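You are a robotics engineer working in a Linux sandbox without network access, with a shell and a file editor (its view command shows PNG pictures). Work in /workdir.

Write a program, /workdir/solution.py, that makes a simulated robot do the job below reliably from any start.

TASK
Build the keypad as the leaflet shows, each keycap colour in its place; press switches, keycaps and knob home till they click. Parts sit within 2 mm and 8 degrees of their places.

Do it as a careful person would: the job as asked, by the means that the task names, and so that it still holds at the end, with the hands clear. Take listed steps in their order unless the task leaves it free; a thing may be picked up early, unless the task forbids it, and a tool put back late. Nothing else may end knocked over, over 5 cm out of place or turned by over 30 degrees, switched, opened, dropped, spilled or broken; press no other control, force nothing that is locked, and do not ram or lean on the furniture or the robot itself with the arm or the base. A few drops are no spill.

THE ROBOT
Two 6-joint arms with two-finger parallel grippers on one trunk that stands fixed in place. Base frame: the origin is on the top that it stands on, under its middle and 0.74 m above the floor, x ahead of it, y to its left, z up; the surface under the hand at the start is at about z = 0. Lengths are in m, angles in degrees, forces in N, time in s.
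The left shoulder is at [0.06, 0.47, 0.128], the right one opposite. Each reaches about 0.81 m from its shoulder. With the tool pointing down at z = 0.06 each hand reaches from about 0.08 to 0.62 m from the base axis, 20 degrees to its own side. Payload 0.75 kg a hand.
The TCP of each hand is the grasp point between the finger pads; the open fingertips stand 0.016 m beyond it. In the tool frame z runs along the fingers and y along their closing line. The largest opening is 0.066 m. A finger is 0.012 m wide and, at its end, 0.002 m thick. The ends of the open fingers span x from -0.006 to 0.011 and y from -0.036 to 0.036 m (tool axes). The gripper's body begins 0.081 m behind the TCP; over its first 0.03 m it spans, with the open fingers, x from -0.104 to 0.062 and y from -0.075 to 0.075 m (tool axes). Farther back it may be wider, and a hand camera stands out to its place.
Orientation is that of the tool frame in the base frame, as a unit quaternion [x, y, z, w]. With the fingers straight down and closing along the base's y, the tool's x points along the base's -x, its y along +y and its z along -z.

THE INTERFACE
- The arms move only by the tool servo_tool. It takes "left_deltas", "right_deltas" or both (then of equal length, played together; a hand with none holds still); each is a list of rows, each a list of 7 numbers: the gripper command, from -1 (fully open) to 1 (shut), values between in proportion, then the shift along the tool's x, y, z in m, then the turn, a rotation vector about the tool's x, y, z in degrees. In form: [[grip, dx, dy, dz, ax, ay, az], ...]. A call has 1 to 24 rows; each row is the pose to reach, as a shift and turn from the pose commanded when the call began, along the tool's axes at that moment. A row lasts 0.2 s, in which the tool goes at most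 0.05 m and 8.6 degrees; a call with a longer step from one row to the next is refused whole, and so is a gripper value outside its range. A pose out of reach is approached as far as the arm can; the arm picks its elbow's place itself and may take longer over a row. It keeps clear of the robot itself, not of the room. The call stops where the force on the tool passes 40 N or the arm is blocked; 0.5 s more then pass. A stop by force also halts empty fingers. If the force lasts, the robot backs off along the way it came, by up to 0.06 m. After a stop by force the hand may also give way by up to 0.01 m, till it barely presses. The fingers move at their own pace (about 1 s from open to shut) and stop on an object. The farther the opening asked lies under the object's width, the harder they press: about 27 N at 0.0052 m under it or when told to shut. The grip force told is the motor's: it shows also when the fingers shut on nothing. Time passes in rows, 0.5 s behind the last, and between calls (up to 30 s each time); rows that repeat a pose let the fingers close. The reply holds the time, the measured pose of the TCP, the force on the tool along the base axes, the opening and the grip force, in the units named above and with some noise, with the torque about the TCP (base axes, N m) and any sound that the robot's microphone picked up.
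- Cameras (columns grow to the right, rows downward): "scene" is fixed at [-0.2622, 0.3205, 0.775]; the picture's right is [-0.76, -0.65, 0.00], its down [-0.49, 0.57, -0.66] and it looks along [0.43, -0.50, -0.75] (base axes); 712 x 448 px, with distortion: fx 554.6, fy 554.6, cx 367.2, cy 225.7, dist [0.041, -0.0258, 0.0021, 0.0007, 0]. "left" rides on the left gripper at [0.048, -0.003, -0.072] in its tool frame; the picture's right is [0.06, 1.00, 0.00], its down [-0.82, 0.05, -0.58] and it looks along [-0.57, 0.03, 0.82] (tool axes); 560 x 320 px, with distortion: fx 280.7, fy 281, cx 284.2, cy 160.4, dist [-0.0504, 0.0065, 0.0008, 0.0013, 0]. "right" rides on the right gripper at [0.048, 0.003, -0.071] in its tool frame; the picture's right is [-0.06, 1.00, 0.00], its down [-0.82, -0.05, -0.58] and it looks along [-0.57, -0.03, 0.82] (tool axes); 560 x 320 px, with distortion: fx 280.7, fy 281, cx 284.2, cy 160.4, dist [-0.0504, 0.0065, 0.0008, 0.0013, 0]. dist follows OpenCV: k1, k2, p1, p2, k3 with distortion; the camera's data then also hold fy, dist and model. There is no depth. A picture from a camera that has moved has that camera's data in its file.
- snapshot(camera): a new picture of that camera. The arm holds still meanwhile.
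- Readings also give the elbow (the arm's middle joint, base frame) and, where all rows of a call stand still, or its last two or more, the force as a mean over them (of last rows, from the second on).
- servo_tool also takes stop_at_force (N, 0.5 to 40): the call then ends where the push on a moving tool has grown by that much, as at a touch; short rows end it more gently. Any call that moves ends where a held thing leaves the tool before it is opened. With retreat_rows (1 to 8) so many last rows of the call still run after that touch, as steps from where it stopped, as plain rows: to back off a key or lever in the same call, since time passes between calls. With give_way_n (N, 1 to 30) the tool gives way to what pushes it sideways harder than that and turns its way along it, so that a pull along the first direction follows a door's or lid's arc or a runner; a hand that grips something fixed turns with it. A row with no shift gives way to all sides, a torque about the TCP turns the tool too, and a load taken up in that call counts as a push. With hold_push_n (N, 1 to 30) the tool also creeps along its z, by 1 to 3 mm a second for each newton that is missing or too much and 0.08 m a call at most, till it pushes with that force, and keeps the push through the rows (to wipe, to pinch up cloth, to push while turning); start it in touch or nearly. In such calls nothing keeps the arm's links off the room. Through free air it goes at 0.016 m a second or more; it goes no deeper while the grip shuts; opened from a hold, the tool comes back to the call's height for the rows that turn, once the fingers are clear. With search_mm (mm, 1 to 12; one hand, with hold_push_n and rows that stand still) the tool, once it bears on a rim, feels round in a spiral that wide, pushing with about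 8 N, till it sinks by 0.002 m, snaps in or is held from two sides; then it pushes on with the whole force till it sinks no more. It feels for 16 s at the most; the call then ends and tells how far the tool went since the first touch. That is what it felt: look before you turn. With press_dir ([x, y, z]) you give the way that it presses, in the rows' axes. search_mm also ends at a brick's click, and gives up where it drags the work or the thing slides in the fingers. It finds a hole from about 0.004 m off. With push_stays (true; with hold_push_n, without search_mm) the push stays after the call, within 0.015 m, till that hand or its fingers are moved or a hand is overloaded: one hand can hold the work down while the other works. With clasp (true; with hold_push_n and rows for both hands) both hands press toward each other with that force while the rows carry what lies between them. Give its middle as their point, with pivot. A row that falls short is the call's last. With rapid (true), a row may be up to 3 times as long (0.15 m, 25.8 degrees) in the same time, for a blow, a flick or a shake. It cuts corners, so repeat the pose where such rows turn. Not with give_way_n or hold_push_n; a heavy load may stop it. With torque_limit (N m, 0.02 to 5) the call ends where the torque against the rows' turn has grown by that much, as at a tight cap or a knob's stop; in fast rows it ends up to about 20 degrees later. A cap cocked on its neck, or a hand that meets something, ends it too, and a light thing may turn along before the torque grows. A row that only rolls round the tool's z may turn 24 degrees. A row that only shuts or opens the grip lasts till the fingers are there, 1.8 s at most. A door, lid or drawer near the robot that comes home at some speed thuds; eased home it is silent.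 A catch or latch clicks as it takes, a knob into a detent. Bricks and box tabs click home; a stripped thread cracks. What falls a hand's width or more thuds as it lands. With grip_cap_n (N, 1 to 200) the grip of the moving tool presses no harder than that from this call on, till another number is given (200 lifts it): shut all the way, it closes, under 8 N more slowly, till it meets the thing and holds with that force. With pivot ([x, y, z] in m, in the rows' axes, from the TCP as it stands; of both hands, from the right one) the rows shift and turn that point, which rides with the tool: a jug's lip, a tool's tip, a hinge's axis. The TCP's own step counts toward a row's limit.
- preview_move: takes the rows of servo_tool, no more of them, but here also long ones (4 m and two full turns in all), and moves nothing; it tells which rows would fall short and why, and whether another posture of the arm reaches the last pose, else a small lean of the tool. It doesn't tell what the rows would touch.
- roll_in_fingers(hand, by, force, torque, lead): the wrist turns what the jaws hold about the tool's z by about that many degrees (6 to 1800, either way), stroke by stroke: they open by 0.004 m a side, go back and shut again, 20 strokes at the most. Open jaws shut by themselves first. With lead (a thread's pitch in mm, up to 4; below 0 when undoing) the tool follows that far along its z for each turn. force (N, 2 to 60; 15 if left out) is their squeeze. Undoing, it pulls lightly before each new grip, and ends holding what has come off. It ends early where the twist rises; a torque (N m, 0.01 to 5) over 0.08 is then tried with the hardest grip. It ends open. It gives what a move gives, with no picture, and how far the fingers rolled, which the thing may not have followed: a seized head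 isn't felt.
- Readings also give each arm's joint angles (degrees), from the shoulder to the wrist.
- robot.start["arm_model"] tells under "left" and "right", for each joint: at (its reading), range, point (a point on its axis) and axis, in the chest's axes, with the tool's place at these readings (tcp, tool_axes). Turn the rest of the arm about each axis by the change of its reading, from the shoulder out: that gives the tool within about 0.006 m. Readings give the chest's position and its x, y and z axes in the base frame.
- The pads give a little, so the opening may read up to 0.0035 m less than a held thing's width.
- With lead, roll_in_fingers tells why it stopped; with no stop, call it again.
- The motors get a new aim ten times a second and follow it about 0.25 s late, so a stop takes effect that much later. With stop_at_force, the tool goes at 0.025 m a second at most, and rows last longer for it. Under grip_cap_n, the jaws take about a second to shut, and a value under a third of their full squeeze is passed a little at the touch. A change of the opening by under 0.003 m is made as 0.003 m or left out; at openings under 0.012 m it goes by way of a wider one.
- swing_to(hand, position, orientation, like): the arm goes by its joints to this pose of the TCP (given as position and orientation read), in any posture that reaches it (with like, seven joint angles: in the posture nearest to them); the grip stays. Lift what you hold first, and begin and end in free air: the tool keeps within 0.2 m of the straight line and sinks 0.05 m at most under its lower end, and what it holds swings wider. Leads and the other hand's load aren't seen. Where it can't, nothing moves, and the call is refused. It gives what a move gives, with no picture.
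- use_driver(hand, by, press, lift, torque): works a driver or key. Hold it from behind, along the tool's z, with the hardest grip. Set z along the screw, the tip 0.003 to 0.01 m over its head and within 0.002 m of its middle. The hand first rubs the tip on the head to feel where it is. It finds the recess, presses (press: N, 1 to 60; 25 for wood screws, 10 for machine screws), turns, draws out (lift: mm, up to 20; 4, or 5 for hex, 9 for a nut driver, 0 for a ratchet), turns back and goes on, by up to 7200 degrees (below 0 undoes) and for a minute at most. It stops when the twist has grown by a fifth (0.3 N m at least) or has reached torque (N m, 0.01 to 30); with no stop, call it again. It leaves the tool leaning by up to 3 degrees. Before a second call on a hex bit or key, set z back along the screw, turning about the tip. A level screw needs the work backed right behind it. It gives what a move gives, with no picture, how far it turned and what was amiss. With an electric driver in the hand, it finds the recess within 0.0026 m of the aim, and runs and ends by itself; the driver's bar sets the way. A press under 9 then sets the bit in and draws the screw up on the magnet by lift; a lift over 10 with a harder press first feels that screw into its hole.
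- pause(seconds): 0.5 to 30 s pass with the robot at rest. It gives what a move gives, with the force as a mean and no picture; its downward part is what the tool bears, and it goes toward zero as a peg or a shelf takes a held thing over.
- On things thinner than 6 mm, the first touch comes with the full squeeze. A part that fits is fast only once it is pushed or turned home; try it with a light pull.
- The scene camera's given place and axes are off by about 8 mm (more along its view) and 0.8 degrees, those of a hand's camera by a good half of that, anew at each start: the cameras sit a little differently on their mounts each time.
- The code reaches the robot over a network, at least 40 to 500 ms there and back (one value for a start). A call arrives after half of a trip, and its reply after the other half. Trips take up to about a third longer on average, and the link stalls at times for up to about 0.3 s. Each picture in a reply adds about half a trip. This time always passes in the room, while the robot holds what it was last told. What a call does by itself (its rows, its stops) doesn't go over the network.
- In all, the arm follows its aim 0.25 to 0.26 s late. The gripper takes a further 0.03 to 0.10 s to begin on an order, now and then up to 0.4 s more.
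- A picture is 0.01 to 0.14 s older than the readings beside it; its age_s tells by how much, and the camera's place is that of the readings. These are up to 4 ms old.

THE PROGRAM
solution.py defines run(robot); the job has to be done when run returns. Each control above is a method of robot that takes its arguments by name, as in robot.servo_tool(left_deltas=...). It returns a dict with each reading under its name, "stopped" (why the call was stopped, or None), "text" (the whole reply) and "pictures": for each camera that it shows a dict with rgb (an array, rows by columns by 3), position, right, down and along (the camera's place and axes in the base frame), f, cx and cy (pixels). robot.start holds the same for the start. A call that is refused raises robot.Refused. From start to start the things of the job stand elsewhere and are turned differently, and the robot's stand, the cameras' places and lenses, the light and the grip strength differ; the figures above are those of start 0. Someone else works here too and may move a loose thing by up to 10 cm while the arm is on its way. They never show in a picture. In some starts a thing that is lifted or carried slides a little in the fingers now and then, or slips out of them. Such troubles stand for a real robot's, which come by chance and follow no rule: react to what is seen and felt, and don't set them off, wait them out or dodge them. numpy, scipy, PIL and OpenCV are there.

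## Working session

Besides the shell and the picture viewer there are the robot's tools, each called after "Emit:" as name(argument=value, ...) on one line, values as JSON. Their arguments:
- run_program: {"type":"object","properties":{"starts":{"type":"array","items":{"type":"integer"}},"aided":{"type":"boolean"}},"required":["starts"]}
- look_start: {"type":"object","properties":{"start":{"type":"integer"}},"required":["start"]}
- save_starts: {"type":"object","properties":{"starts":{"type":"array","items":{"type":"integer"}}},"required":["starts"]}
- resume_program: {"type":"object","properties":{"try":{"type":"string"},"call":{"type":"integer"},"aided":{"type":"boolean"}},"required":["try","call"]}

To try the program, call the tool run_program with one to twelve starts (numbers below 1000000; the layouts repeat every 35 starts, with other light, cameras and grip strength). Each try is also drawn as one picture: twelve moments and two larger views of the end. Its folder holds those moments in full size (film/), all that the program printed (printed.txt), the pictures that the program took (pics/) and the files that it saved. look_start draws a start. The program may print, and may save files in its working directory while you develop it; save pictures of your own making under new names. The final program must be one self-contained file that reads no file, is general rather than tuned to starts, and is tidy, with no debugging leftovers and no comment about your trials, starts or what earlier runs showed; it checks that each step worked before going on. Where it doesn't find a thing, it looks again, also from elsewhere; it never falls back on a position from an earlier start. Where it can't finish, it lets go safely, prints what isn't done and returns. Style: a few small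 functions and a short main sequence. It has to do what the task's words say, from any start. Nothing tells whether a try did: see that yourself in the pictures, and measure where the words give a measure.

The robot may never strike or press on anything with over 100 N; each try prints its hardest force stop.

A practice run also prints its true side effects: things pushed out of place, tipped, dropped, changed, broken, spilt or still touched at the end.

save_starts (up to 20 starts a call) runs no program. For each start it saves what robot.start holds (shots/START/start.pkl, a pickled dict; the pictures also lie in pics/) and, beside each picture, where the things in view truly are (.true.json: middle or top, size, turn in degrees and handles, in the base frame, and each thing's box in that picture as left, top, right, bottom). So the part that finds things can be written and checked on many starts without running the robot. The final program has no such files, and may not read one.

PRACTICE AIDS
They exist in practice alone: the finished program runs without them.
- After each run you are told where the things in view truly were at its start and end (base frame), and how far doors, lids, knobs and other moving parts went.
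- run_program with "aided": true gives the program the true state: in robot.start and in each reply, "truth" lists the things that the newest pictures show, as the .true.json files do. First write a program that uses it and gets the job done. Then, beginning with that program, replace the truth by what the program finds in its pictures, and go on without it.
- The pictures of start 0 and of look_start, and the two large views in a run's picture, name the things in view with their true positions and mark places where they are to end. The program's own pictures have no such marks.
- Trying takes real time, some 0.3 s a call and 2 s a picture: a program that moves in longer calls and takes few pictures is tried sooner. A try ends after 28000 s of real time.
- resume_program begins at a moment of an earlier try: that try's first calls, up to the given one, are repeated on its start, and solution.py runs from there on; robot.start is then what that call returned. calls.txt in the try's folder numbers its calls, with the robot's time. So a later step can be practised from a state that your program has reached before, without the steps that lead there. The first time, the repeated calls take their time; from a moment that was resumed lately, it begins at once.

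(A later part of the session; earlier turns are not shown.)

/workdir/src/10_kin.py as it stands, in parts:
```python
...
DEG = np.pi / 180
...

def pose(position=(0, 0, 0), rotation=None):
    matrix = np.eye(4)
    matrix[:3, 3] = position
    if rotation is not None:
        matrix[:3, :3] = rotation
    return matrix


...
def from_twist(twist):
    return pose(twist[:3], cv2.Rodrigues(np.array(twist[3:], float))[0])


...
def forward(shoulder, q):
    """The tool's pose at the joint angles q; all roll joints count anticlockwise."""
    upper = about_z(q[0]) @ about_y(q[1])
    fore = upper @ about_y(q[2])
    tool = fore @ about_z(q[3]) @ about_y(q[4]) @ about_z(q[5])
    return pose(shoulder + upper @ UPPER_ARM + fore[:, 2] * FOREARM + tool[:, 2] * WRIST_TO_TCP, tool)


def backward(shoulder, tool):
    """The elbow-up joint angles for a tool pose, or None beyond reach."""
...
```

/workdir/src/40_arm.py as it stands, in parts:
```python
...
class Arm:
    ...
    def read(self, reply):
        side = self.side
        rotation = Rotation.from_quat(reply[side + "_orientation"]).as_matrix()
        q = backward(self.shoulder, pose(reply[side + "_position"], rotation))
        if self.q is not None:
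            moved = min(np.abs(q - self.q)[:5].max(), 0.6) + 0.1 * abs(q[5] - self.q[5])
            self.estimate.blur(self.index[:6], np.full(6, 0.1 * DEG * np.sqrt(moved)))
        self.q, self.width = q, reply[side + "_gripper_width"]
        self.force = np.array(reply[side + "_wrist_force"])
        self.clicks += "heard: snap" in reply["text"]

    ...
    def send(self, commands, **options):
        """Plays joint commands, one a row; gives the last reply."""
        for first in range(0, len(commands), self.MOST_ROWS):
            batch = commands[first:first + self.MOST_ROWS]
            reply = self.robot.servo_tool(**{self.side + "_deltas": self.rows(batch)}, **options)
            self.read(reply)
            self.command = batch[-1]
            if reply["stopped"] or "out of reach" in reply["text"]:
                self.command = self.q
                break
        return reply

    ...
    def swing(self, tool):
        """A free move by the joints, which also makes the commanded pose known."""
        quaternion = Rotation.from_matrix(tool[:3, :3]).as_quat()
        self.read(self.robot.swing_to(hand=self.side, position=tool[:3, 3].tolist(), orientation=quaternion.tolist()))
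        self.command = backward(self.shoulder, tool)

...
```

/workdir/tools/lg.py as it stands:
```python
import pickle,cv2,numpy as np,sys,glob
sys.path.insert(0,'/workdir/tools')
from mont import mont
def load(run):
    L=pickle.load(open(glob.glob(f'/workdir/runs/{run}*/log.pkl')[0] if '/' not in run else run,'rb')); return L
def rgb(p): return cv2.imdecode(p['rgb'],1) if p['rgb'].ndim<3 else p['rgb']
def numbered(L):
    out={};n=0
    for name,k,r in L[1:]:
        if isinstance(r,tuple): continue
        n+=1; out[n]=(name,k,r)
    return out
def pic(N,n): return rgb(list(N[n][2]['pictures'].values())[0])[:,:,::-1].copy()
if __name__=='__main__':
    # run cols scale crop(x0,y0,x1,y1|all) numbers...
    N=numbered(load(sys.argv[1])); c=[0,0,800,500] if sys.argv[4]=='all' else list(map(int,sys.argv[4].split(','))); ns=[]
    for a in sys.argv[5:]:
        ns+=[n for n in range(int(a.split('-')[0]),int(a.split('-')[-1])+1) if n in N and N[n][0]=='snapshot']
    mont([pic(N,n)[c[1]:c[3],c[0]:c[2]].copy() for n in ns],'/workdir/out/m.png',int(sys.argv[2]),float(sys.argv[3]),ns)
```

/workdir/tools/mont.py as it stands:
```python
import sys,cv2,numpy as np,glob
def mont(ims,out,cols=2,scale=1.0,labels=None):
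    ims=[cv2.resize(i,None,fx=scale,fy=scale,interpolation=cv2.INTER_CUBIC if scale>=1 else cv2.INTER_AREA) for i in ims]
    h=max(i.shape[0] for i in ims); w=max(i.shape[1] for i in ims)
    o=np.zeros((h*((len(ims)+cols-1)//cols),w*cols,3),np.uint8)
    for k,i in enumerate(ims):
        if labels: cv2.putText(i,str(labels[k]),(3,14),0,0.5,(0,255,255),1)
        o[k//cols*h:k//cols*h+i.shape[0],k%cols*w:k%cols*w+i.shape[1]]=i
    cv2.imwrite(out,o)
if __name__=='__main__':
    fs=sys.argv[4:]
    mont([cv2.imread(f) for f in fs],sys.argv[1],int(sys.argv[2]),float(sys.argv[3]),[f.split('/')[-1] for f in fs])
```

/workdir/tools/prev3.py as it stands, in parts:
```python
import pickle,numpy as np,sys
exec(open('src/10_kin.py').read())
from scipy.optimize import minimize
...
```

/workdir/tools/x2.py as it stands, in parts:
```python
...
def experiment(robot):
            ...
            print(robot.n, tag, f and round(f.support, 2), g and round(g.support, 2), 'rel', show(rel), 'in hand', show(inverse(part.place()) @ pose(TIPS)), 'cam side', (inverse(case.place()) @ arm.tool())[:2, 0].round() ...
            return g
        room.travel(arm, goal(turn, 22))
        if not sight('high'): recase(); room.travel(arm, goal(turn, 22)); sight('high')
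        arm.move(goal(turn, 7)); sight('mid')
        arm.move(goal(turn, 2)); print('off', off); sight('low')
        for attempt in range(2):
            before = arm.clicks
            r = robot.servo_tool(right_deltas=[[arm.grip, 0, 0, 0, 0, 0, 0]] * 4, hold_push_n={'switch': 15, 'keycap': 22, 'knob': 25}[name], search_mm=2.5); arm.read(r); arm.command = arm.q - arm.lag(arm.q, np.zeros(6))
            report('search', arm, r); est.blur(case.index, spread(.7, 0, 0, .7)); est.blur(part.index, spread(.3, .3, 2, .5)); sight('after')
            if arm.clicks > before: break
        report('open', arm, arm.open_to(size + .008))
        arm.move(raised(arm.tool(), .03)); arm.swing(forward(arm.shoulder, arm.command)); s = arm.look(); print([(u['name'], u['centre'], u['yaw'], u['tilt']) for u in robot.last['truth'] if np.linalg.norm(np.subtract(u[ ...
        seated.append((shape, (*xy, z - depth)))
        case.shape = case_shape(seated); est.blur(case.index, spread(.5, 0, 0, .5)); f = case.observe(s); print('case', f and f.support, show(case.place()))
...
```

```bash
cd /workdir && for s in 11 34; do grep -v -e '^cal' -e '^\[(' -e ' high ' -e '^grasp' runs/011_start$s/printed.txt | sed -e 's/the right tool went since the first touch/went/; s/stopped in row . (right hand): //; s/; the commanded pose is now the measured one//' | cut -c1-220; done
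```

```text
===== key switch [0.161, -0.176, 0.008]
===== key switch [0.161, -0.176, 0.008]
  49.6 close F [1.  1.1 6.4] w 0.0145 32.7 
held 0.7872340425531915 [ 0.76 -0.01  6.54] rpy [-179.44   -0.8     0.19]
36 mid 0.79 0.84 rel [ 0.05 -1.25  7.09] rpy [-0.35 -0.39  0.17] in hand [1.02 0.02 7.4 ] rpy [-178.49    0.49   -0.1 ] cam side [1. 0.]
off [0. 0.]
38 low 0.83 0.84 rel [-0.84 -0.63  2.29] rpy [-0.27 -0.38 -0.07] in hand [1.11 0.03 7.64] rpy [-178.26    0.89   -0.19] cam side [ 1. -0.]
  70.6 search F [-2.6 -3.9  0.9] w 0.0145 32.7 went: [-0.0006, -0.001, -0.0042] | it sank and bears again, or is held from two sides
40 after 0.8 0.85 rel [-2.55  0.53 -6.06] rpy [1.2  4.5  0.11] in hand [ 1.38 -0.23  7.55] rpy [-177.99   -1.     -0.2 ] cam side [ 1. -0.]
  88.9 search F [ 3.1 17.3 10.1] w 0.0145 32.9 went: [0.0015, 0.0025, 0.0003]
42 after 0.73 0.88 rel [-3.05  0.55 -5.69] rpy [1.05 8.72 0.42] in hand [ 1.46 -0.25  7.46] rpy [-177.82   -2.19   -0.08] cam side [1. 0.]
  90.5 open F [ 6.6 19.9 12. ] w 0.0238 1.0 
case 0.7354838709677419 [336.37 -28.65  -0.03] rpy [ -0.02   0.01 -99.04]
===== key switch [0.215, 0.072, 0.008]
 102.1 close F [ -4.8 -13.8   1.9] w 0.0145 32.8 
held 0.7659574468085106 [ 0.75 -0.03  6.27] rpy [-179.39   -0.67 -179.91]
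58 mid 0.88 0.82 rel [-2.49 -0.72 14.17] rpy [0.53 0.62 0.16] in hand [ 0.63 -0.07  6.72] rpy [-178.73   -0.04  179.66] cam side [ 1. -0.]
off [-0.87 -1.  ]
60 low 0.87 0.74 rel [-1.36 -1.91 -0.6 ] rpy [ 0.11 -0.51 -0.11] in hand [ 0.66 -0.06  6.75] rpy [-178.85    0.34  179.71] cam side [ 1. -0.]
 119.9 search F [-1.4 -2.6  0.4] w 0.0145 32.8 went: [0.0017, 0.0, -0.0039] | it sank and bears again, or is held from two sides
62 after 0.92 0.71 rel [-2.05 -0.01 -5.95] rpy [-0.86 -0.16  0.16] in hand [0.55 0.03 6.66] rpy [-177.81    0.39  179.87] cam side [1. 0.]
 138.0 search F [ 1.1 11.  10.8] w 0.0145 33.4 went: [0.0, -0.0014, 0.0001]
64 after 0.92 0.74 rel [-1.99  0.02 -5.55] rpy [-1.11  2.28  1.11] in hand [ 0.61 -0.04  6.47] rpy [-177.81   -0.57 -179.9 ] cam side [1. 0.]
 139.7 open F [ 2.5 10.1  8.7] w 0.0238 0.4 
case 0.6839378238341969 [338.15 -29.34   0.1 ] rpy [ -0.03   0.02 -99.03]
===== key switch [0.249, 0.055, 0.008]
 151.2 close F [0.1 3.9 7.8] w 0.0145 32.7 
held 0.6739130434782609 [-0.03  0.46  5.45] rpy [179.72  -1.21 -90.02]
80 mid 0.92 0.71 rel [-1.77 -0.25 18.15] rpy [0.02 0.69 0.5 ] in hand [0.14 0.42 5.82] rpy [-178.52   -0.12  -90.69] cam side [ 1. -0.]
off [0.45 0.55]
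82 low 0.88 0.66 rel [0.32 0.49 1.66] rpy [-0.11 -0.18  0.15] in hand [0.15 0.4  5.89] rpy [-178.37   -0.08  -90.81] cam side [ 1. -0.]
 177.1 search F [11.  18.7 14.5] w 0.0145 33.1 went: [-0.0008, -0.0001, -0.0016]
84 after 0.83 0.7 rel [-1.33 -0.19 -5.  ] rpy [0.51 1.35 2.18] in hand [0.14 0.36 5.88] rpy [-178.47   -0.43  -90.75] cam side [1. 0.]
 194.6 search F [ 1.1  5.3 18.9] w 0.0145 32.6 went: [0.0004, 0.0002, -0.0001]
86 after 0.83 0.66 rel [-1.38 -0.09 -5.02] rpy [-0.07  0.43  0.98] in hand [0.18 0.34 6.04] rpy [-178.13    0.06  -90.67] cam side [1. 0.]
 196.2 open F [-3.9 -6.8 10.4] w 0.0234 0.0 
case 0.6698113207547169 [338.07 -29.57   0.21] rpy [ -0.04   0.02 -99.03]
lost
===== red keycap [0.234, -0.158, 0.005]
 208.6 close F [-0.9 -0.4  6.9] w 0.0163 32.9 
held 0.7714285714285715 [-1.01 -0.04  3.03] rpy [-179.9    -0.53  179.78]
103 mid 0.85 0.75 rel [ 1.08 -1.27  3.25] rpy [-0.15 -0.67 -0.23] in hand [-1.11  0.06  3.23] rpy [179.9   -0.45 179.78] cam side [ 1. -0.]
off [0. 0.]
105 low 1.0 0.64 rel [-1.8  -0.49 10.45] rpy [0.19 0.43 0.18] in hand [-1.07  0.04  3.19] rpy [179.87  -0.32 179.83] cam side [1. 0.]
 222.9 search F [3.6 6.2 2.9] w 0.0166 32.7 went: [0.0043, 0.0073, -0.0059] | heard: snap | it sank and bears again, or is held from two sides
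107 after 0.74 0.68 rel [-14.85   4.44  -5.33] rpy [1.25 3.13 0.44] in hand [-1.32 -0.06  2.97] rpy [-179.44    1.1  -179.84] cam side [1. 0.]
 224.6 open F [-2.8 -4.8 -1.1] w 0.0265 0.0 
case 0.6319444444444444 [337.67 -30.08   0.37] rpy [  -0.05    0.02 -100.08]
===== yellow keycap [0.386, -0.203, 0.005]
 237.3 close F [-3.9 -3.4  3.5] w 0.0166 32.5 
held 1.0 [-0.13  0.7   1.47] rpy [179.54  -1.96  90.09]
123 mid 0.88 0.56 rel [-1.47  0.77 12.79] rpy [ 0.16  0.17 -0.03] in hand [0.   0.74 1.57] rpy [179.49  -1.2   89.93] cam side [ 1. -0.]
off [0.34 0.85]
125 low 0.79 None rel [ 0.05 -0.03  0.13] rpy [-0.22  0.02  0.15] in hand [0.09 0.7  1.51] rpy [179.53  -1.19  89.82] cam side [ 1. -0.]
 249.1 search F [ 7.2 13.   5.9] w 0.0166 33.1 went: [-0.0004, 0.0, -0.0022] | heard: snap, snap | it sank and bears again, or is held from two sides
127 after 0.73 0.54 rel [-0.2   0.32 -3.35] rpy [ 0.18 -1.46 -0.11] in hand [0.06 0.51 1.17] rpy [179.22  -0.19  89.69] cam side [ 1. -0.]
 250.8 open F [-10.2 -13.2  -2.4] w 0.0265 0.0 
case 0.594488188976378 [337.87 -30.07   0.42] rpy [ -0.06   0.02 -99.51]
===== blue keycap [0.174, -0.083, 0.005]
 263.0 close F [-0.4 -3.4  6.1] w 0.0166 32.5 
held 0.9090909090909091 [-0.05  0.9   1.41] rpy [-179.85    0.01   90.35]
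143 mid 0.97 0.59 rel [-0.66 -0.02  6.9 ] rpy [ 0.29  0.24 -0.15] in hand [-0.04  0.9   1.14] rpy [179.69  -0.45  90.39] cam side [1. 0.]
off [-0.25  0.47]
145 low 0.94 0.6 rel [-0.62  0.12  1.42] rpy [ 0.12  0.06 -0.2 ] in hand [0.01 0.95 1.12] rpy [179.61  -0.74  90.44] cam side [1. 0.]
 273.8 search F [-5.1 -6.2 -0.7] w 0.0166 32.5 went: [-0.0002, -0.0004, -0.0009] | heard: snap | it sank and bears again, or is held from two sides
147 after 0.84 0.65 rel [-0.89  0.24 -2.39] rpy [-0.23  0.45 -0.34] in hand [0.04 0.98 1.01] rpy [179.91  -1.12  90.47] cam side [1. 0.]
 275.5 open F [ 7.4 10.6  2.2] w 0.0266 0.1 
case 0.6710097719869706 [338.38 -30.02   0.41] rpy [ -0.06   0.03 -99.07]
===== volume knob [0.333, -0.281, 0.008]
 288.1 close F [ 0.5 -2.   8.1] w 0.025 32.9 
held 1.0 [-0.83  0.06  5.18] rpy [ 179.85    1.55 -179.95]
163 mid 1.0 0.87 rel [ 0.39 -0.53  7.59] rpy [-0.17 -0.27  0.28] in hand [-0.82  0.01  5.27] rpy [ 179.94    1.79 -179.94] cam side [1. 0.]
off [0. 0.]
165 low 0.96 0.86 rel [ 0.09 -0.37  1.97] rpy [-0.14 -0.24 -0.  ] in hand [-0.78 -0.04  5.26] rpy [-179.99    1.88 -179.93] cam side [1. 0.]
 306.3 search F [ 0.7 -1.3  2.5] w 0.0247 33.7 went: [0.0006, 0.0042, -0.0081] | it sank and bears again, or is held from two sides
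167 after None 0.77 rel [ -5.61  -0.22 -17.47] rpy [ 0.04  1.06 -0.1 ] in hand [-0.78 -0.04  5.26] rpy [-180.      1.88 -179.93] cam side [ 1. -0.]
 324.4 search F [-18.  -20.1  14.4] w 0.0242 33.1 went: [0.0002, 0.0006, -0.0003]
169 after None 0.78 rel [ -6.9   -0.29 -18.07] rpy [-0.3   2.13 -0.07] in hand [-0.78 -0.04  5.26] rpy [-180.      1.88 -179.93] cam side [ 1. -0.]
 326.1 open F [-10.1  -9.9  14.5] w 0.035 2.6 
case 0.7288629737609329 [338.   -30.08   0.34] rpy [ -0.06   0.04 -98.96]
===== key switch [0.448, -0.06, 0.008]
  43.7 close F [0.  0.1 4. ] w 0.0146 32.8 
held 0.8333333333333334 [0.35 0.28 6.99] rpy [-179.99    1.1   179.25]
34 mid 0.88 0.9 rel [2.29 0.63 8.46] rpy [-0.16 -0.19 -0.14] in hand [0.25 0.26 7.2 ] rpy [-179.81    1.09  178.99] cam side [ 1. -0.]
off [0. 0.]
36 low 0.85 0.86 rel [1.13 0.46 1.05] rpy [-0.13  0.25 -0.43] in hand [0.3  0.24 7.11] rpy [-179.78    0.97  179.13] cam side [ 1. -0.]
  69.9 search F [-3.2  5.5 10.1] w 0.0146 32.9 went: [0.0, 0.0002, -0.0007]
38 after 0.83 0.88 rel [ 0.05  0.62 -3.04] rpy [-0.79 -2.78 -0.75] in hand [-0.15  0.15  6.92] rpy [-179.5     4.49  179.51] cam side [ 1. -0.]
  87.2 search F [ 0.6  0.7 10. ] w 0.0146 33.0 went: [-0.0013, 0.0016, -0.0023]
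40 after 0.7 0.85 rel [-2.13  0.07 -4.94] rpy [-0.22 -9.84 -1.15] in hand [-1.22  0.24  6.37] rpy [-177.9    12.6   179.74] cam side [ 1. -0.]
  88.5 open F [ 2.6  1.8 10. ] w 0.023 0.2 
case 0.8072289156626506 [ 333.5  -225.17   -0.07] rpy [ -0.01   0.01 -89.24]
===== key switch [0.249, -0.002, 0.008]
  99.1 close F [-0.5 -0.4  4.4] w 0.0146 32.5 
held 0.8666666666666667 [-0.65  0.08  5.49] rpy [-178.9    -0.23 -179.07]
56 mid 0.74 0.79 rel [3.55 0.06 8.2 ] rpy [-0.26 -0.13  0.33] in hand [-0.49  0.03  5.28] rpy [-178.36    0.24 -179.73] cam side [1. 0.]
off [ 1.45 -0.38]
58 low 0.85 0.76 rel [ 1.82 -2.04  1.72] rpy [-0.15 -0.17  0.47] in hand [-0.47  0.03  5.22] rpy [-178.38    0.23 -179.87] cam side [1. 0.]
 124.2 search F [-4.3 -3.7 10.5] w 0.0146 32.4 went: [0.0007, -0.0002, -0.0016]
60 after 0.77 0.77 rel [ 0.58  0.09 -3.33] rpy [-0.22 -4.52 -0.21] in hand [-1.05  0.21  4.79] rpy [-177.1     6.09 -179.75] cam side [1. 0.]
 141.4 search F [ 5.9  7.9 10.6] w 0.0143 32.9 went: [0.0004, 0.0001, -0.0002]
62 after 0.93 0.74 rel [ 0.88  0.28 -3.34] rpy [-1.19 -6.42  0.18] in hand [-0.93  0.15  4.56] rpy [-176.58    7.54 -179.77] cam side [1. 0.]
 144.2 open F [ 1.4  1.2 -0.2] w 0.0235 0.1 
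case 0.6898148148148148 [ 332.78 -225.65   -0.13] rpy [ -0.02   0.02 -89.01]
===== key switch [0.324, -0.02, 0.008]
 155.4 close F [-1.1  0.5  6.5] w 0.0146 32.9 
held 0.8837209302325582 [-1.77  0.15  5.71] rpy [-178.92   -0.83  179.7 ]
78 mid 0.85 0.69 rel [1.27 0.14 7.78] rpy [-0.1   0.04  0.45] in hand [-1.7   0.08  6.21] rpy [-178.67   -0.8   179.49] cam side [ 1. -0.]
off [-0.09  0.42]
80 low 0.87 0.77 rel [ 1.49 -0.2   1.86] rpy [ 0.18 -0.11  0.01] in hand [-1.66  0.08  6.25] rpy [-178.67   -0.63  179.45] cam side [ 1. -0.]
 180.6 search F [-7.3 -7.9 12.5] w 0.0146 32.8 went: [-0.0001, 0.0001, -0.0008]
82 after 0.91 0.69 rel [ 0.93  0.49 -2.12] rpy [ 0.14 -4.3  -0.5 ] in hand [-2.17  0.24  6.34] rpy [-177.78    4.09  179.63] cam side [ 1. -0.]
 197.8 search F [-6.2 -2.2 15.7] w 0.0146 32.5 went: [-0.0001, 0.0002, -0.0004]
84 after 0.9 0.71 rel [ 1.36  0.31 -2.36] rpy [-0.47 -6.02 -0.73] in hand [-2.36  0.22  6.29] rpy [-177.63    5.64  179.79] cam side [ 1. -0.]
 200.5 open F [-0.2  1.   0.8] w 0.0235 0.1 
case 0.628099173553719 [ 332.38 -226.09   -0.19] rpy [ -0.03   0.04 -89.27]
===== key switch [0.463, -0.28, 0.008]
 210.6 close F [2.4 0.9 7.7] w 0.0134 32.8 
held 0.9090909090909091 [0.32 2.21 8.4 ] rpy [179.02   0.73  89.54]
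100 mid 0.7 0.56 rel [ 0.32 -0.64  6.05] rpy [ 0.28  0.22 -0.2 ] in hand [0.27 2.25 8.5 ] rpy [178.26   0.15  90.08] cam side [ 1. -0.]
off [-0.25  0.01]
102 low 0.72 0.54 rel [-0.98  2.51  2.75] rpy [ 0.42  0.26 -0.27] in hand [0.27 2.25 8.52] rpy [178.09   0.08  90.16] cam side [ 1. -0.]
 235.6 search F [ 7.7 13.  10.8] w 0.0134 33.0 went: [0.0004, -0.0012, 0.0]
104 after 0.8 0.59 rel [-3.67  7.   -2.26] rpy [2.18 0.94 0.34] in hand [0.26 2.38 8.68] rpy [177.22   1.01  90.14] cam side [1. 0.]
 252.9 search F [ 5.2  9.5 14.4] w 0.0134 32.8 went: [0.0006, 0.0012, -0.0001]
106 after 0.8 0.61 rel [-4.48  7.5  -2.36] rpy [ 2.27  0.27 -0.53] in hand [0.26 2.44 8.8 ] rpy [176.95   1.24  90.34] cam side [ 1. -0.]
 254.3 open F [1.  3.1 4.2] w 0.0235 0.0 
case 0.5898617511520737 [ 332.56 -226.4     0.2 ] rpy [ -0.04   0.05 -88.89]
===== red keycap [0.245, -0.34, 0.005]
 265.8 close F [ 3.2 -0.1  9.4] w 0.0162 33.2 
held 0.8157894736842105 [-0.37 -0.55  4.74] rpy [178.98  -0.76 -88.9 ]
122 mid 0.82 0.58 rel [ 0.75 -1.48  6.72] rpy [-0.11 -0.44  0.18] in hand [-0.28 -0.59  4.74] rpy [179.14   0.05 -88.86] cam side [1. 0.]
off [0. 0.]
124 low 0.76 0.64 rel [ 1.27 -0.58  0.83] rpy [0.16 0.17 0.08] in hand [-0.2  -0.49  4.64] rpy [178.89  -0.03 -88.91] cam side [1. 0.]
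 276.5 search F [-2.1 -2.  -1.4] w 0.0162 32.4 went: [-0.0001, 0.0003, -0.0019] | heard: snap, snap | it sank and bears again, or is held from two sides
126 after 0.79 0.61 rel [-0.7  -0.22 -4.34] rpy [ 1.8   0.91 -0.14] in hand [ 0.13 -0.42  4.4 ] rpy [177.77   0.06 -88.79] cam side [1. 0.]
 278.0 open F [-1.2 -1.4 -1. ] w 0.026 0.0 
case 0.7224669603524229 [ 333.21 -225.66    0.36] rpy [ -0.05   0.05 -89.33]
===== yellow keycap [0.171, -0.127, 0.005]
 288.8 close F [-1.3 -4.8  4.4] w 0.0165 32.8 
held 0.9655172413793104 [ 0.05 -2.02  1.91] rpy [-179.76   -1.03  -89.78]
142 mid 1.0 0.77 rel [ 3.06 -0.1   8.54] rpy [-0.13 -0.43 -0.14] in hand [ 0.03 -2.01  1.72] rpy [179.93  -0.79 -89.55] cam side [1. 0.]
off [1.41 0.96]
144 low 0.86 0.81 rel [3.66 0.7  3.33] rpy [-0.2  -0.37 -0.04] in hand [ 0.02 -1.86  1.44] rpy [179.87  -0.66 -89.62] cam side [1. 0.]
 307.6 search F [-1.  -0.3  0.9] w 0.0165 32.9 went: [0.0, -0.0009, -0.0075] | heard: snap | it sank and bears again, or is held from two sides
146 after 0.5 0.72 rel [ 4.29  1.32 -5.95] rpy [ 1.26  2.42 -0.11] in hand [ 0.13 -1.7   1.66] rpy [179.85  -2.33 -89.72] cam side [1. 0.]
 309.0 open F [-0.8  0.2  0. ] w 0.0266 0.1 
case 0.5806451612903226 [ 332.57 -226.      0.3 ] rpy [ -0.06   0.05 -89.25]
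===== green keycap [0.216, -0.172, 0.005]
 319.6 close F [-3.  -1.4  4. ] w 0.0165 32.7 
held 0.7931034482758621 [-0.5   2.56  2.27] rpy [179.7    0.2   89.63]
162 mid 0.73 0.71 rel [1.64 0.72 6.96] rpy [-0.13  0.35 -0.67] in hand [-0.53  2.97  2.68] rpy [179.74  -0.91  90.35] cam side [ 1. -0.]
off [0.52 0.  ]
164 low 0.79 0.73 rel [3.77 0.57 0.93] rpy [-0.36 -0.38 -0.06] in hand [-0.58  2.78  2.45] rpy [179.86  -0.84  90.29] cam side [1. 0.]
 332.5 search F [-1.  -1.   3.3] w 0.0165 33.1 went: [-0.0007, -0.0007, -0.0095] | heard: snap | it sank and bears again, or is held from two sides
166 after 0.59 0.67 rel [ 4.06  0.41 -9.05] rpy [1.64 3.52 0.28] in hand [-0.55  2.86  2.84] rpy [179.62  -4.1   90.23] cam side [1. 0.]
 334.1 open F [0.3 1.  0. ] w 0.0266 0.0 
case 0.5861027190332326 [ 332.79 -225.17    0.16] rpy [ -0.07   0.06 -89.2 ]
===== volume knob [0.325, -0.11, 0.008]
 345.7 close F [-5.3 -5.3  2.2] w 0.0249 33.2 
held 0.9130434782608695 [-0.22 -0.73  3.13] rpy [179.07  -3.34 -89.94]
182 mid 0.91 0.72 rel [ 0.84 -0.14  5.84] rpy [-0.43  0.07 -0.01] in hand [-0.2  -0.68  3.15] rpy [179.49  -3.25 -90.04] cam side [ 1. -0.]
off [0. 0.]
184 low 0.91 0.7 rel [2.43 0.97 2.95] rpy [-0.19 -0.21 -0.03] in hand [-0.16 -0.64  3.06] rpy [179.66  -3.28 -90.06] cam side [ 1. -0.]
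 361.4 search F [0.8 2.4 3.5] w 0.0244 33.0 went: [-0.0022, 0.0036, -0.0173] | heard: snap | it sank and bears again, or is held from two sides
186 after None 0.74 rel [ -1.72  -0.1  -15.59] rpy [0.9  0.47 0.04] in hand [-0.16 -0.64  3.06] rpy [179.66  -3.28 -90.06] cam side [ 1. -0.]
 362.9 open F [ 0.4 -0.8  0. ] w 0.0342 0.1 
case 0.6888297872340425 [ 332.64 -224.89   -0.02] rpy [ -0.07   0.06 -89.46]
```

```bash
cd /workdir && cat > tools/lags.py <<'E'
import sys; sys.path.insert(0,'tools')
from lg import *
exec(open('src/10_kin.py').read())
np.set_printoptions(suppress=True,linewidth=200,precision=2,floatmode='fixed',sign=' ')
def replay(run,side='right'):
    L=load(run); S=np.array([.06,-.47 if side=='right' else .47,.128]); out=[]
    def rd(r): return backward(S,pose(r[side+'_position'],Rotation.from_quat(r[side+'_orientation']).as_matrix()))
    q=rd(L[0][2]); C=forward(S,q)
    for n,(name,k,r) in numbered(L).items():
        if name=='snapshot' or name=='preview_move': continue
        c0=backward(S,C); rows=[]
        if name=='swing_to':
            if k['hand']!=side: continue
            C=pose(k['position'],Rotation.from_quat(k['orientation']).as_matrix())
        elif name=='servo_tool':
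            if side+'_deltas' not in k: continue
            rows=[backward(S,C@from_twist(np.r_[w[1:4],np.radians(w[4:])])) for w in k[side+'_deltas']]; C=forward(S,rows[-1])
        q1=rd(r)
        if 'now the measured one' in r['text']: C=forward(S,q1)
        out.append((n,name,k,r,q,q1,c0,backward(S,C),rows)); q=q1
    return out
if __name__=='__main__':
    a,b=map(int,sys.argv[2].split('-'))
    for n,name,k,r,q,q1,c0,c1,rows in replay(sys.argv[1]):
        if a<=n<=b: print('%3d'%n,name[:5],'%2d'%len(rows),'S' if 'hold_push_n' in k else ' ','q',(q1/DEG)[:3].round(),'moved',np.clip((q1-q)/DEG,-9,9),'lag',(q1-c1)/DEG)
E
python tools/lags.py 011_start11 25-126; echo;  python tools/lags.py 011_start34 110-166
```

```text
 26 servo  5   q [  71.00    1.00  122.00] moved [-0.19 -0.14  0.15  0.18 -0.20 -0.29] lag [ 0.09 -0.19 -0.06  0.21  0.13 -0.21]
 28 servo  5   q [  71.00    3.00  126.00] moved [ 0.51  2.52  3.15 -0.03 -5.59  0.91] lag [-0.35 -0.00 -0.26  0.31  0.43 -0.35]
 30 servo  4   q [  72.00    5.00  126.00] moved [ 0.42  1.89  0.76 -0.30 -2.70 -0.14] lag [-0.19  0.06 -0.23  0.15  0.33  0.02]
 31 servo  1   q [  72.00    5.00  126.00] moved [ 0.05  0.07 -0.03 -0.09  0.05 -0.22] lag [-0.14  0.13 -0.26  0.06  0.38 -0.20]
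 33 servo 18   q [ 59.00  51.00  42.00] moved [-9.00  9.00 -9.00 -0.77  9.00 -9.00] lag [ 0.09  0.31 -0.02  0.06  0.09 -0.12]
 35 servo  4   q [ 59.00  49.00  46.00] moved [ 0.08 -1.13  4.60  0.02 -4.67 -0.08] lag [-0.25  2.78  0.34  0.21  0.04  0.02]
 37 servo  3   q [ 59.00  49.00  47.00] moved [ 0.03 -0.01  0.88 -0.14 -1.31  0.46] lag [ 0.07  2.95 -0.07  0.17  0.25 -0.04]
 39 servo  4 S q [ 59.00  46.00  54.00] moved [ 0.10 -2.93  7.33 -0.40 -7.75  0.30] lag [ 0.00  0.00 -0.00  0.00  0.00  0.00]
 41 servo  4 S q [ 58.00  45.00  58.00] moved [-0.42 -1.78  3.49  1.26 -4.53 -1.08] lag [-0.42 -1.78  3.49  1.26 -4.53 -1.08]
 43 servo  1   q [ 58.00  45.00  58.00] moved [-0.37 -0.16  0.26 -0.18 -0.19  0.74] lag [-0.79 -1.93  3.75  1.08 -4.72 -0.33]
 44 servo  5   q [ 57.00  44.00  55.00] moved [-1.06 -0.15 -2.96 -0.93  5.89 -0.91] lag [-1.57 -0.07  5.65  0.34 -4.19 -1.78]
 45 swing  0   q [ 58.00  43.00  55.00] moved [ 0.95 -1.17 -0.25  0.72 -0.82  0.80] lag [-0.19  2.91  0.90 -0.15  0.10  0.00]
 48 servo 10   q [ 75.00  49.00  43.00] moved [ 9.00  6.23 -9.00  1.07  9.00  8.59] lag [-0.19  0.40 -0.04  0.09  0.18 -0.13]
 50 servo  5   q [ 75.00  50.00  48.00] moved [ 0.03  0.59  4.78 -0.28 -4.94 -0.45] lag [-0.01  0.23  0.56  0.02 -0.11  0.12]
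 52 servo  4   q [ 75.00  51.00  48.00] moved [ 0.13  0.95  0.18 -0.11 -1.34  0.04] lag [-0.08  0.38 -0.01 -0.13  0.08  0.02]
 53 servo  1   q [ 75.00  51.00  48.00] moved [-0.02  0.29 -0.18  0.16  0.19  0.04] lag [-0.09  0.68 -0.20  0.03  0.28  0.06]
 55 servo 12   q [ 58.00  45.00  51.00] moved [-9.00 -6.02  3.08 -0.81  3.31 -9.00] lag [ 0.14  0.31 -0.17  0.05  0.43  0.11]
 57 servo  4   q [ 58.00  44.00  54.00] moved [ 0.01 -0.81  3.26 -0.66 -3.93  0.43] lag [ 0.09  3.16 -0.57 -0.00  0.79 -0.22]
 59 servo  4   q [ 58.00  46.00  55.00] moved [-0.03  1.07  0.87  0.21 -1.17  0.26] lag [ 0.16  0.39 -0.22 -0.15  0.35  0.13]
 61 servo  4 S q [ 58.00  46.00  56.00] moved [-0.16  0.31  0.45  0.03 -1.12 -0.33] lag [ 0.00 -0.00  0.00  0.00 -0.00  0.00]
 63 servo  4 S q [ 57.00  44.00  58.00] moved [-0.42 -1.40  2.69  0.94 -2.57 -1.95] lag [-0.42 -1.40  2.69  0.94 -2.57 -1.95]
 65 servo  1   q [ 57.00  44.00  58.00] moved [-0.34 -0.11  0.17 -0.18 -0.36 -0.14] lag [-0.76 -1.52  2.85  0.76 -2.92 -2.09]
 66 servo  5   q [ 56.00  44.00  55.00] moved [-0.86 -0.26 -2.93 -0.41  4.36 -0.41] lag [-1.37  0.69  4.59  0.61 -3.21 -2.18]
 67 swing  0   q [ 57.00  43.00  55.00] moved [ 0.80 -1.44 -0.60  0.18 -0.02  0.29] lag [-0.10  3.04  0.66 -0.28  0.26 -0.01]
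 70 servo 10   q [ 71.00  47.00  47.00] moved [ 9.00  4.74 -7.36  0.72  5.63  9.00] lag [-0.15  0.15  0.42 -0.08 -0.14 -0.02]
 72 servo  5   q [ 71.00  49.00  50.00] moved [-0.04  1.48  2.57  0.08 -3.70 -0.20] lag [ 0.14  0.44 -0.28  0.11  0.44 -0.16]
 74 servo  4   q [ 71.00  49.00  51.00] moved [-0.00  0.64  1.35  0.00 -1.99  0.28] lag [ 0.11  0.55 -0.34  0.20  0.49 -0.16]
 75 servo  1   q [ 71.00  50.00  51.00] moved [-0.02  0.06 -0.06 -0.00 -0.00  0.15] lag [ 0.10  0.61 -0.40  0.20  0.48 -0.01]
 77 servo 12   q [ 56.00  40.00  62.00] moved [-9.00 -9.00  9.00 -0.51  0.25 -9.00] lag [ 0.08  0.02  0.40 -0.02 -0.22  0.16]
 79 servo  4   q [ 57.00  38.00  65.00] moved [ 0.38 -1.33  3.17 -0.65 -3.93  0.51] lag [-0.26  2.60  0.40  0.43 -0.08 -0.61]
 81 servo  4   q [ 57.00  40.00  66.00] moved [ 0.03  1.30  0.80 -0.54 -1.26  0.83] lag [ 0.06  0.13  0.14  0.17  0.13 -0.35]
 83 servo  4 S q [ 57.00  39.00  68.00] moved [ 0.22 -0.45  2.17 -0.06 -3.01 -1.53] lag [ 0.28 -0.32  2.32  0.11 -2.88 -1.88]
 85 servo  4 S q [ 57.00  40.00  67.00] moved [-0.05  0.40 -0.70  0.09  0.75  0.97] lag [ 0.23  0.08  1.61  0.20 -2.13 -0.91]
 87 servo  1   q [ 56.00  40.00  67.00] moved [-0.31  0.06 -0.15 -0.22 -0.33 -0.08] lag [-0.08  0.14  1.46 -0.02 -2.46 -0.99]
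 88 servo  5   q [ 56.00  40.00  65.00] moved [-0.25 -0.17 -2.13  0.00  3.60 -1.01] lag [-0.04  2.88  3.54  0.09 -3.26 -1.59]
 89 swing  0   q [ 56.00  37.00  64.00] moved [ 0.15 -2.05 -1.15  0.03  0.49  0.69] lag [-0.18  2.92  0.81 -0.03 -0.16 -0.18]
 93 servo 13   q [  61.00    9.00  112.00] moved [ 4.89 -9.00  9.00  1.58 -9.00  9.00] lag [-0.27 -0.12  0.01 -0.08  0.05 -0.51]
 95 servo  5   q [  62.00   11.00  115.00] moved [ 0.46  2.69  2.92 -0.02 -5.46  0.91] lag [-0.14 -0.04 -0.11 -0.12  0.10 -0.07]
 97 servo  4   q [  62.00   13.00  116.00] moved [-0.02  1.46  0.76  0.04 -1.96  0.24] lag [ 0.13  0.03 -0.23  0.07  0.42 -0.01]
 98 servo  1   q [  62.00   13.00  116.00] moved [-0.03 -0.04  0.16  0.00 -0.12 -0.03] lag [ 0.09 -0.01 -0.07  0.07  0.30 -0.04]
100 servo 17   q [ 58.00  51.00  36.00] moved [-3.26  9.00 -9.00 -0.43  9.00 -9.00] lag [ 0.14  1.85 -0.02  0.03  0.18  0.18]
102 servo  5   q [ 58.00  53.00  39.00] moved [-0.08  2.19  2.67  0.32 -2.44 -0.05] lag [ 0.11  0.34  0.67 -0.03 -0.11  0.44]
104 servo  3   q [ 58.00  52.00  39.00] moved [ 0.01 -0.94  0.41  0.11 -0.80 -0.48] lag [ 0.15  3.09 -0.08 -0.04  0.42  0.11]
106 servo  4 S q [ 58.00  51.00  44.00] moved [-0.02 -0.98  4.97  0.11 -8.42 -0.14] lag [ 0.00 -0.00  0.00 -0.00  0.00 -0.00]
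108 servo  1   q [ 58.00  51.00  44.00] moved [ 0.01 -0.07  0.11 -0.00 -0.04  0.01] lag [ 0.01 -0.07  0.11 -0.00 -0.04  0.01]
109 servo  5   q [ 58.00  51.00  38.00] moved [-0.01 -0.24 -5.85 -0.19  5.89  0.12] lag [-0.00  1.72 -0.13 -0.19  0.26  0.11]
110 swing  0   q [ 58.00  50.00  38.00] moved [-0.03 -0.49  0.10  0.07 -0.22 -0.03] lag [-0.07  3.04  0.71 -0.07  0.12  0.13]
113 servo 16   q [ 40.00  19.00  97.00] moved [-9.00 -9.00  9.00 -0.05 -9.00  9.00] lag [ 0.11  0.19 -0.22 -0.02  0.38  0.02]
115 servo  5   q [  40.00   21.00  100.00] moved [-0.27  1.67  3.54  0.15 -5.35  0.60] lag [ 0.10  0.15 -0.00  0.03  0.09 -0.00]
117 servo  4   q [  40.00   22.00  101.00] moved [ 0.03  1.22  0.56 -0.10 -1.75 -0.35] lag [-0.05  0.08  0.03  0.10  0.05  0.07]
118 servo  1   q [  40.00   23.00  101.00] moved [-0.07  0.28 -0.01  0.10  0.07 -0.13] lag [-0.11  0.36  0.01  0.20  0.12 -0.05]
120 servo 16   q [ 57.00  46.00  49.00] moved [ 9.00  9.00 -9.00 -0.53  9.00 -9.00] lag [-0.17  0.41  0.55 -0.03 -0.07  0.09]
122 servo  3   q [ 57.00  46.00  51.00] moved [-0.04 -0.30  1.53  0.21 -2.71 -0.25] lag [ 0.14  3.07 -0.16 -0.12  0.37  0.08]
124 servo  3   q [ 57.00  46.00  52.00] moved [-0.06  0.30  1.92  0.29 -2.05 -0.14] lag [ 0.13  0.43  0.23  0.00 -0.09  0.02]
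126 servo  4 S q [ 57.00  47.00  52.00] moved [ 0.03  0.82 -0.82 -0.11  0.50 -0.11] lag [ 0.00  0.00  0.00  0.00  0.00  0.00]

112 servo 16   q [ 34.00 -14.00 140.00] moved [-9.00 -9.00  9.00 -1.42 -7.79  9.00] lag [ 0.20 -0.18  0.09 -0.21  0.10  0.34]
114 servo  5   q [ 33.00  -9.00 141.00] moved [-0.80  5.40  1.59  0.07 -6.97 -1.86] lag [ 0.06 -0.12 -0.09 -0.14  0.18  0.39]
116 servo  4   q [ 34.00  -7.00 142.00] moved [ 0.17  1.99  0.79 -0.02 -2.62 -0.32] lag [-0.20 -0.17 -0.41 -0.16  0.69  0.11]
117 servo  1   q [ 34.00  -7.00 142.00] moved [ 0.12  0.02  0.11  0.01 -0.14  0.12] lag [-0.08 -0.15 -0.30 -0.15  0.55  0.22]
119 servo 18   q [ 45.00  17.00  98.00] moved [ 9.00  9.00 -9.00  0.19  9.00 -9.00] lag [ 0.04  0.22 -0.21 -0.12  0.34  0.27]
121 servo  4   q [  44.00   18.00  100.00] moved [-0.23  0.94  1.69  0.40 -2.85 -0.63] lag [ 0.23  0.34 -0.36 -0.04  0.65 -0.06]
123 servo  3   q [  44.00   18.00  100.00] moved [-0.30  0.33  0.69  0.40 -1.35 -0.19] lag [ 0.11  0.36 -0.15  0.15  0.37 -0.02]
125 servo  4 S q [  44.00   19.00  101.00] moved [ 0.05  0.22  0.80  0.19 -1.93  0.07] lag [ 0.00  0.00 -0.00  0.00  0.00  0.00]
127 servo  1   q [  44.00   19.00  101.00] moved [ 0.00  0.00  0.00  0.00  0.00  0.00] lag [ 0.00 -0.00  0.00  0.00  0.00  0.00]
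128 servo  5   q [ 44.00  15.00  98.00] moved [-0.07 -3.37 -2.65  0.03  5.22 -0.04] lag [-0.08  1.07  0.70  0.01 -0.22 -0.12]
129 swing  0   q [ 44.00  14.00  98.00] moved [-0.03 -1.11 -0.54  0.03  0.05 -0.01] lag [-0.03  2.20  0.71 -0.03 -0.03 -0.01]
132 servo 11   q [  71.00    9.00  113.00] moved [ 9.00 -4.84  9.00 -1.37 -7.25  9.00] lag [-0.05  0.13  0.22 -0.18 -0.09  0.02]
134 servo  5   q [  71.00   13.00  113.00] moved [-0.50  3.41  0.62  0.34 -4.11 -0.24] lag [ 0.04  0.23 -0.25  0.21  0.30 -0.19]
136 servo  4   q [  71.00   14.00  114.00] moved [ 0.22  1.26  1.14 -0.36 -2.40  0.13] lag [-0.03  0.18 -0.09 -0.14  0.22  0.04]
137 servo  1   q [  71.00   14.00  115.00] moved [ 0.05  0.04  0.08  0.21 -0.12 -0.08] lag [ 0.02  0.22 -0.01  0.06  0.10 -0.04]
139 servo 13   q [  42.00   14.00  103.00] moved [-9.00  0.02 -9.00 -0.88  9.00 -9.00] lag [ 0.08  0.34  0.08  0.11 -0.43  0.02]
141 servo  4   q [  42.00   15.00  104.00] moved [-0.09  1.06  1.04 -0.04 -1.29 -0.40] lag [ 0.11  0.14 -0.05  0.04  0.19  0.06]
143 servo  3   q [  42.00   16.00  105.00] moved [-0.17  0.52  0.42  0.13 -1.05 -0.40] lag [ 0.04  0.15 -0.19 -0.03  0.54  0.06]
145 servo  4 S q [  42.00   15.00  107.00] moved [-0.04 -0.17  2.34 -0.15 -4.01  0.18] lag [ 0.00 -0.00  0.00  0.00  0.00  0.00]
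147 servo  1   q [  42.00   15.00  107.00] moved [-0.02  0.00 -0.00  0.14  0.01  0.07] lag [-0.02  0.00 -0.00  0.14  0.01  0.07]
148 servo  5   q [  42.00   12.00  105.00] moved [-0.02 -3.19 -2.59  0.01  5.21  0.01] lag [-0.02  1.25  0.57 -0.02 -0.30  0.07]
149 swing  0   q [  42.00   11.00  104.00] moved [-0.03 -0.95 -0.51 -0.07  0.31 -0.16] lag [-0.04  2.12  0.58 -0.06  0.18 -0.03]
152 servo 10   q [  62.00    5.00  118.00] moved [ 9.00 -6.14  9.00  0.46 -5.13  9.00] lag [ 0.18  0.02  0.02 -0.18  0.22  0.23]
154 servo  5   q [  62.00    9.00  119.00] moved [-0.77  3.49  1.33  0.59 -4.91 -0.85] lag [ 0.03  0.05 -0.11  0.27  0.39 -0.24]
156 servo  4   q [  62.00   10.00  120.00] moved [ 0.00  1.41  0.86 -0.31 -2.45  0.15] lag [-0.03  0.03 -0.10  0.15  0.30 -0.13]
157 servo  1   q [  62.00   10.00  120.00] moved [ 0.09  0.27  0.00 -0.22 -0.00  0.23] lag [ 0.06  0.30 -0.09 -0.08  0.30  0.10]
159 servo 12   q [  39.00   11.00  108.00] moved [-9.00  0.26 -9.00  0.45  9.00 -9.00] lag [ 0.14 -0.04  0.14 -0.09  0.12  0.12]
161 servo  4   q [  39.00   12.00  108.00] moved [ 0.01  1.88  0.53 -0.44 -1.76  0.19] lag [-0.04  0.08 -0.03  0.13  0.21  0.27]
163 servo  3   q [  39.00   13.00  109.00] moved [ 0.02  0.70  0.38 -0.45 -0.66 -0.33] lag [-0.23  0.25 -0.00  0.10  0.26 -0.08]
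165 servo  4 S q [  39.00   13.00  111.00] moved [ 0.28 -0.09  2.31 -0.75 -3.90  0.52] lag [-0.00  0.00  0.00 -0.00  0.00 -0.00]
```

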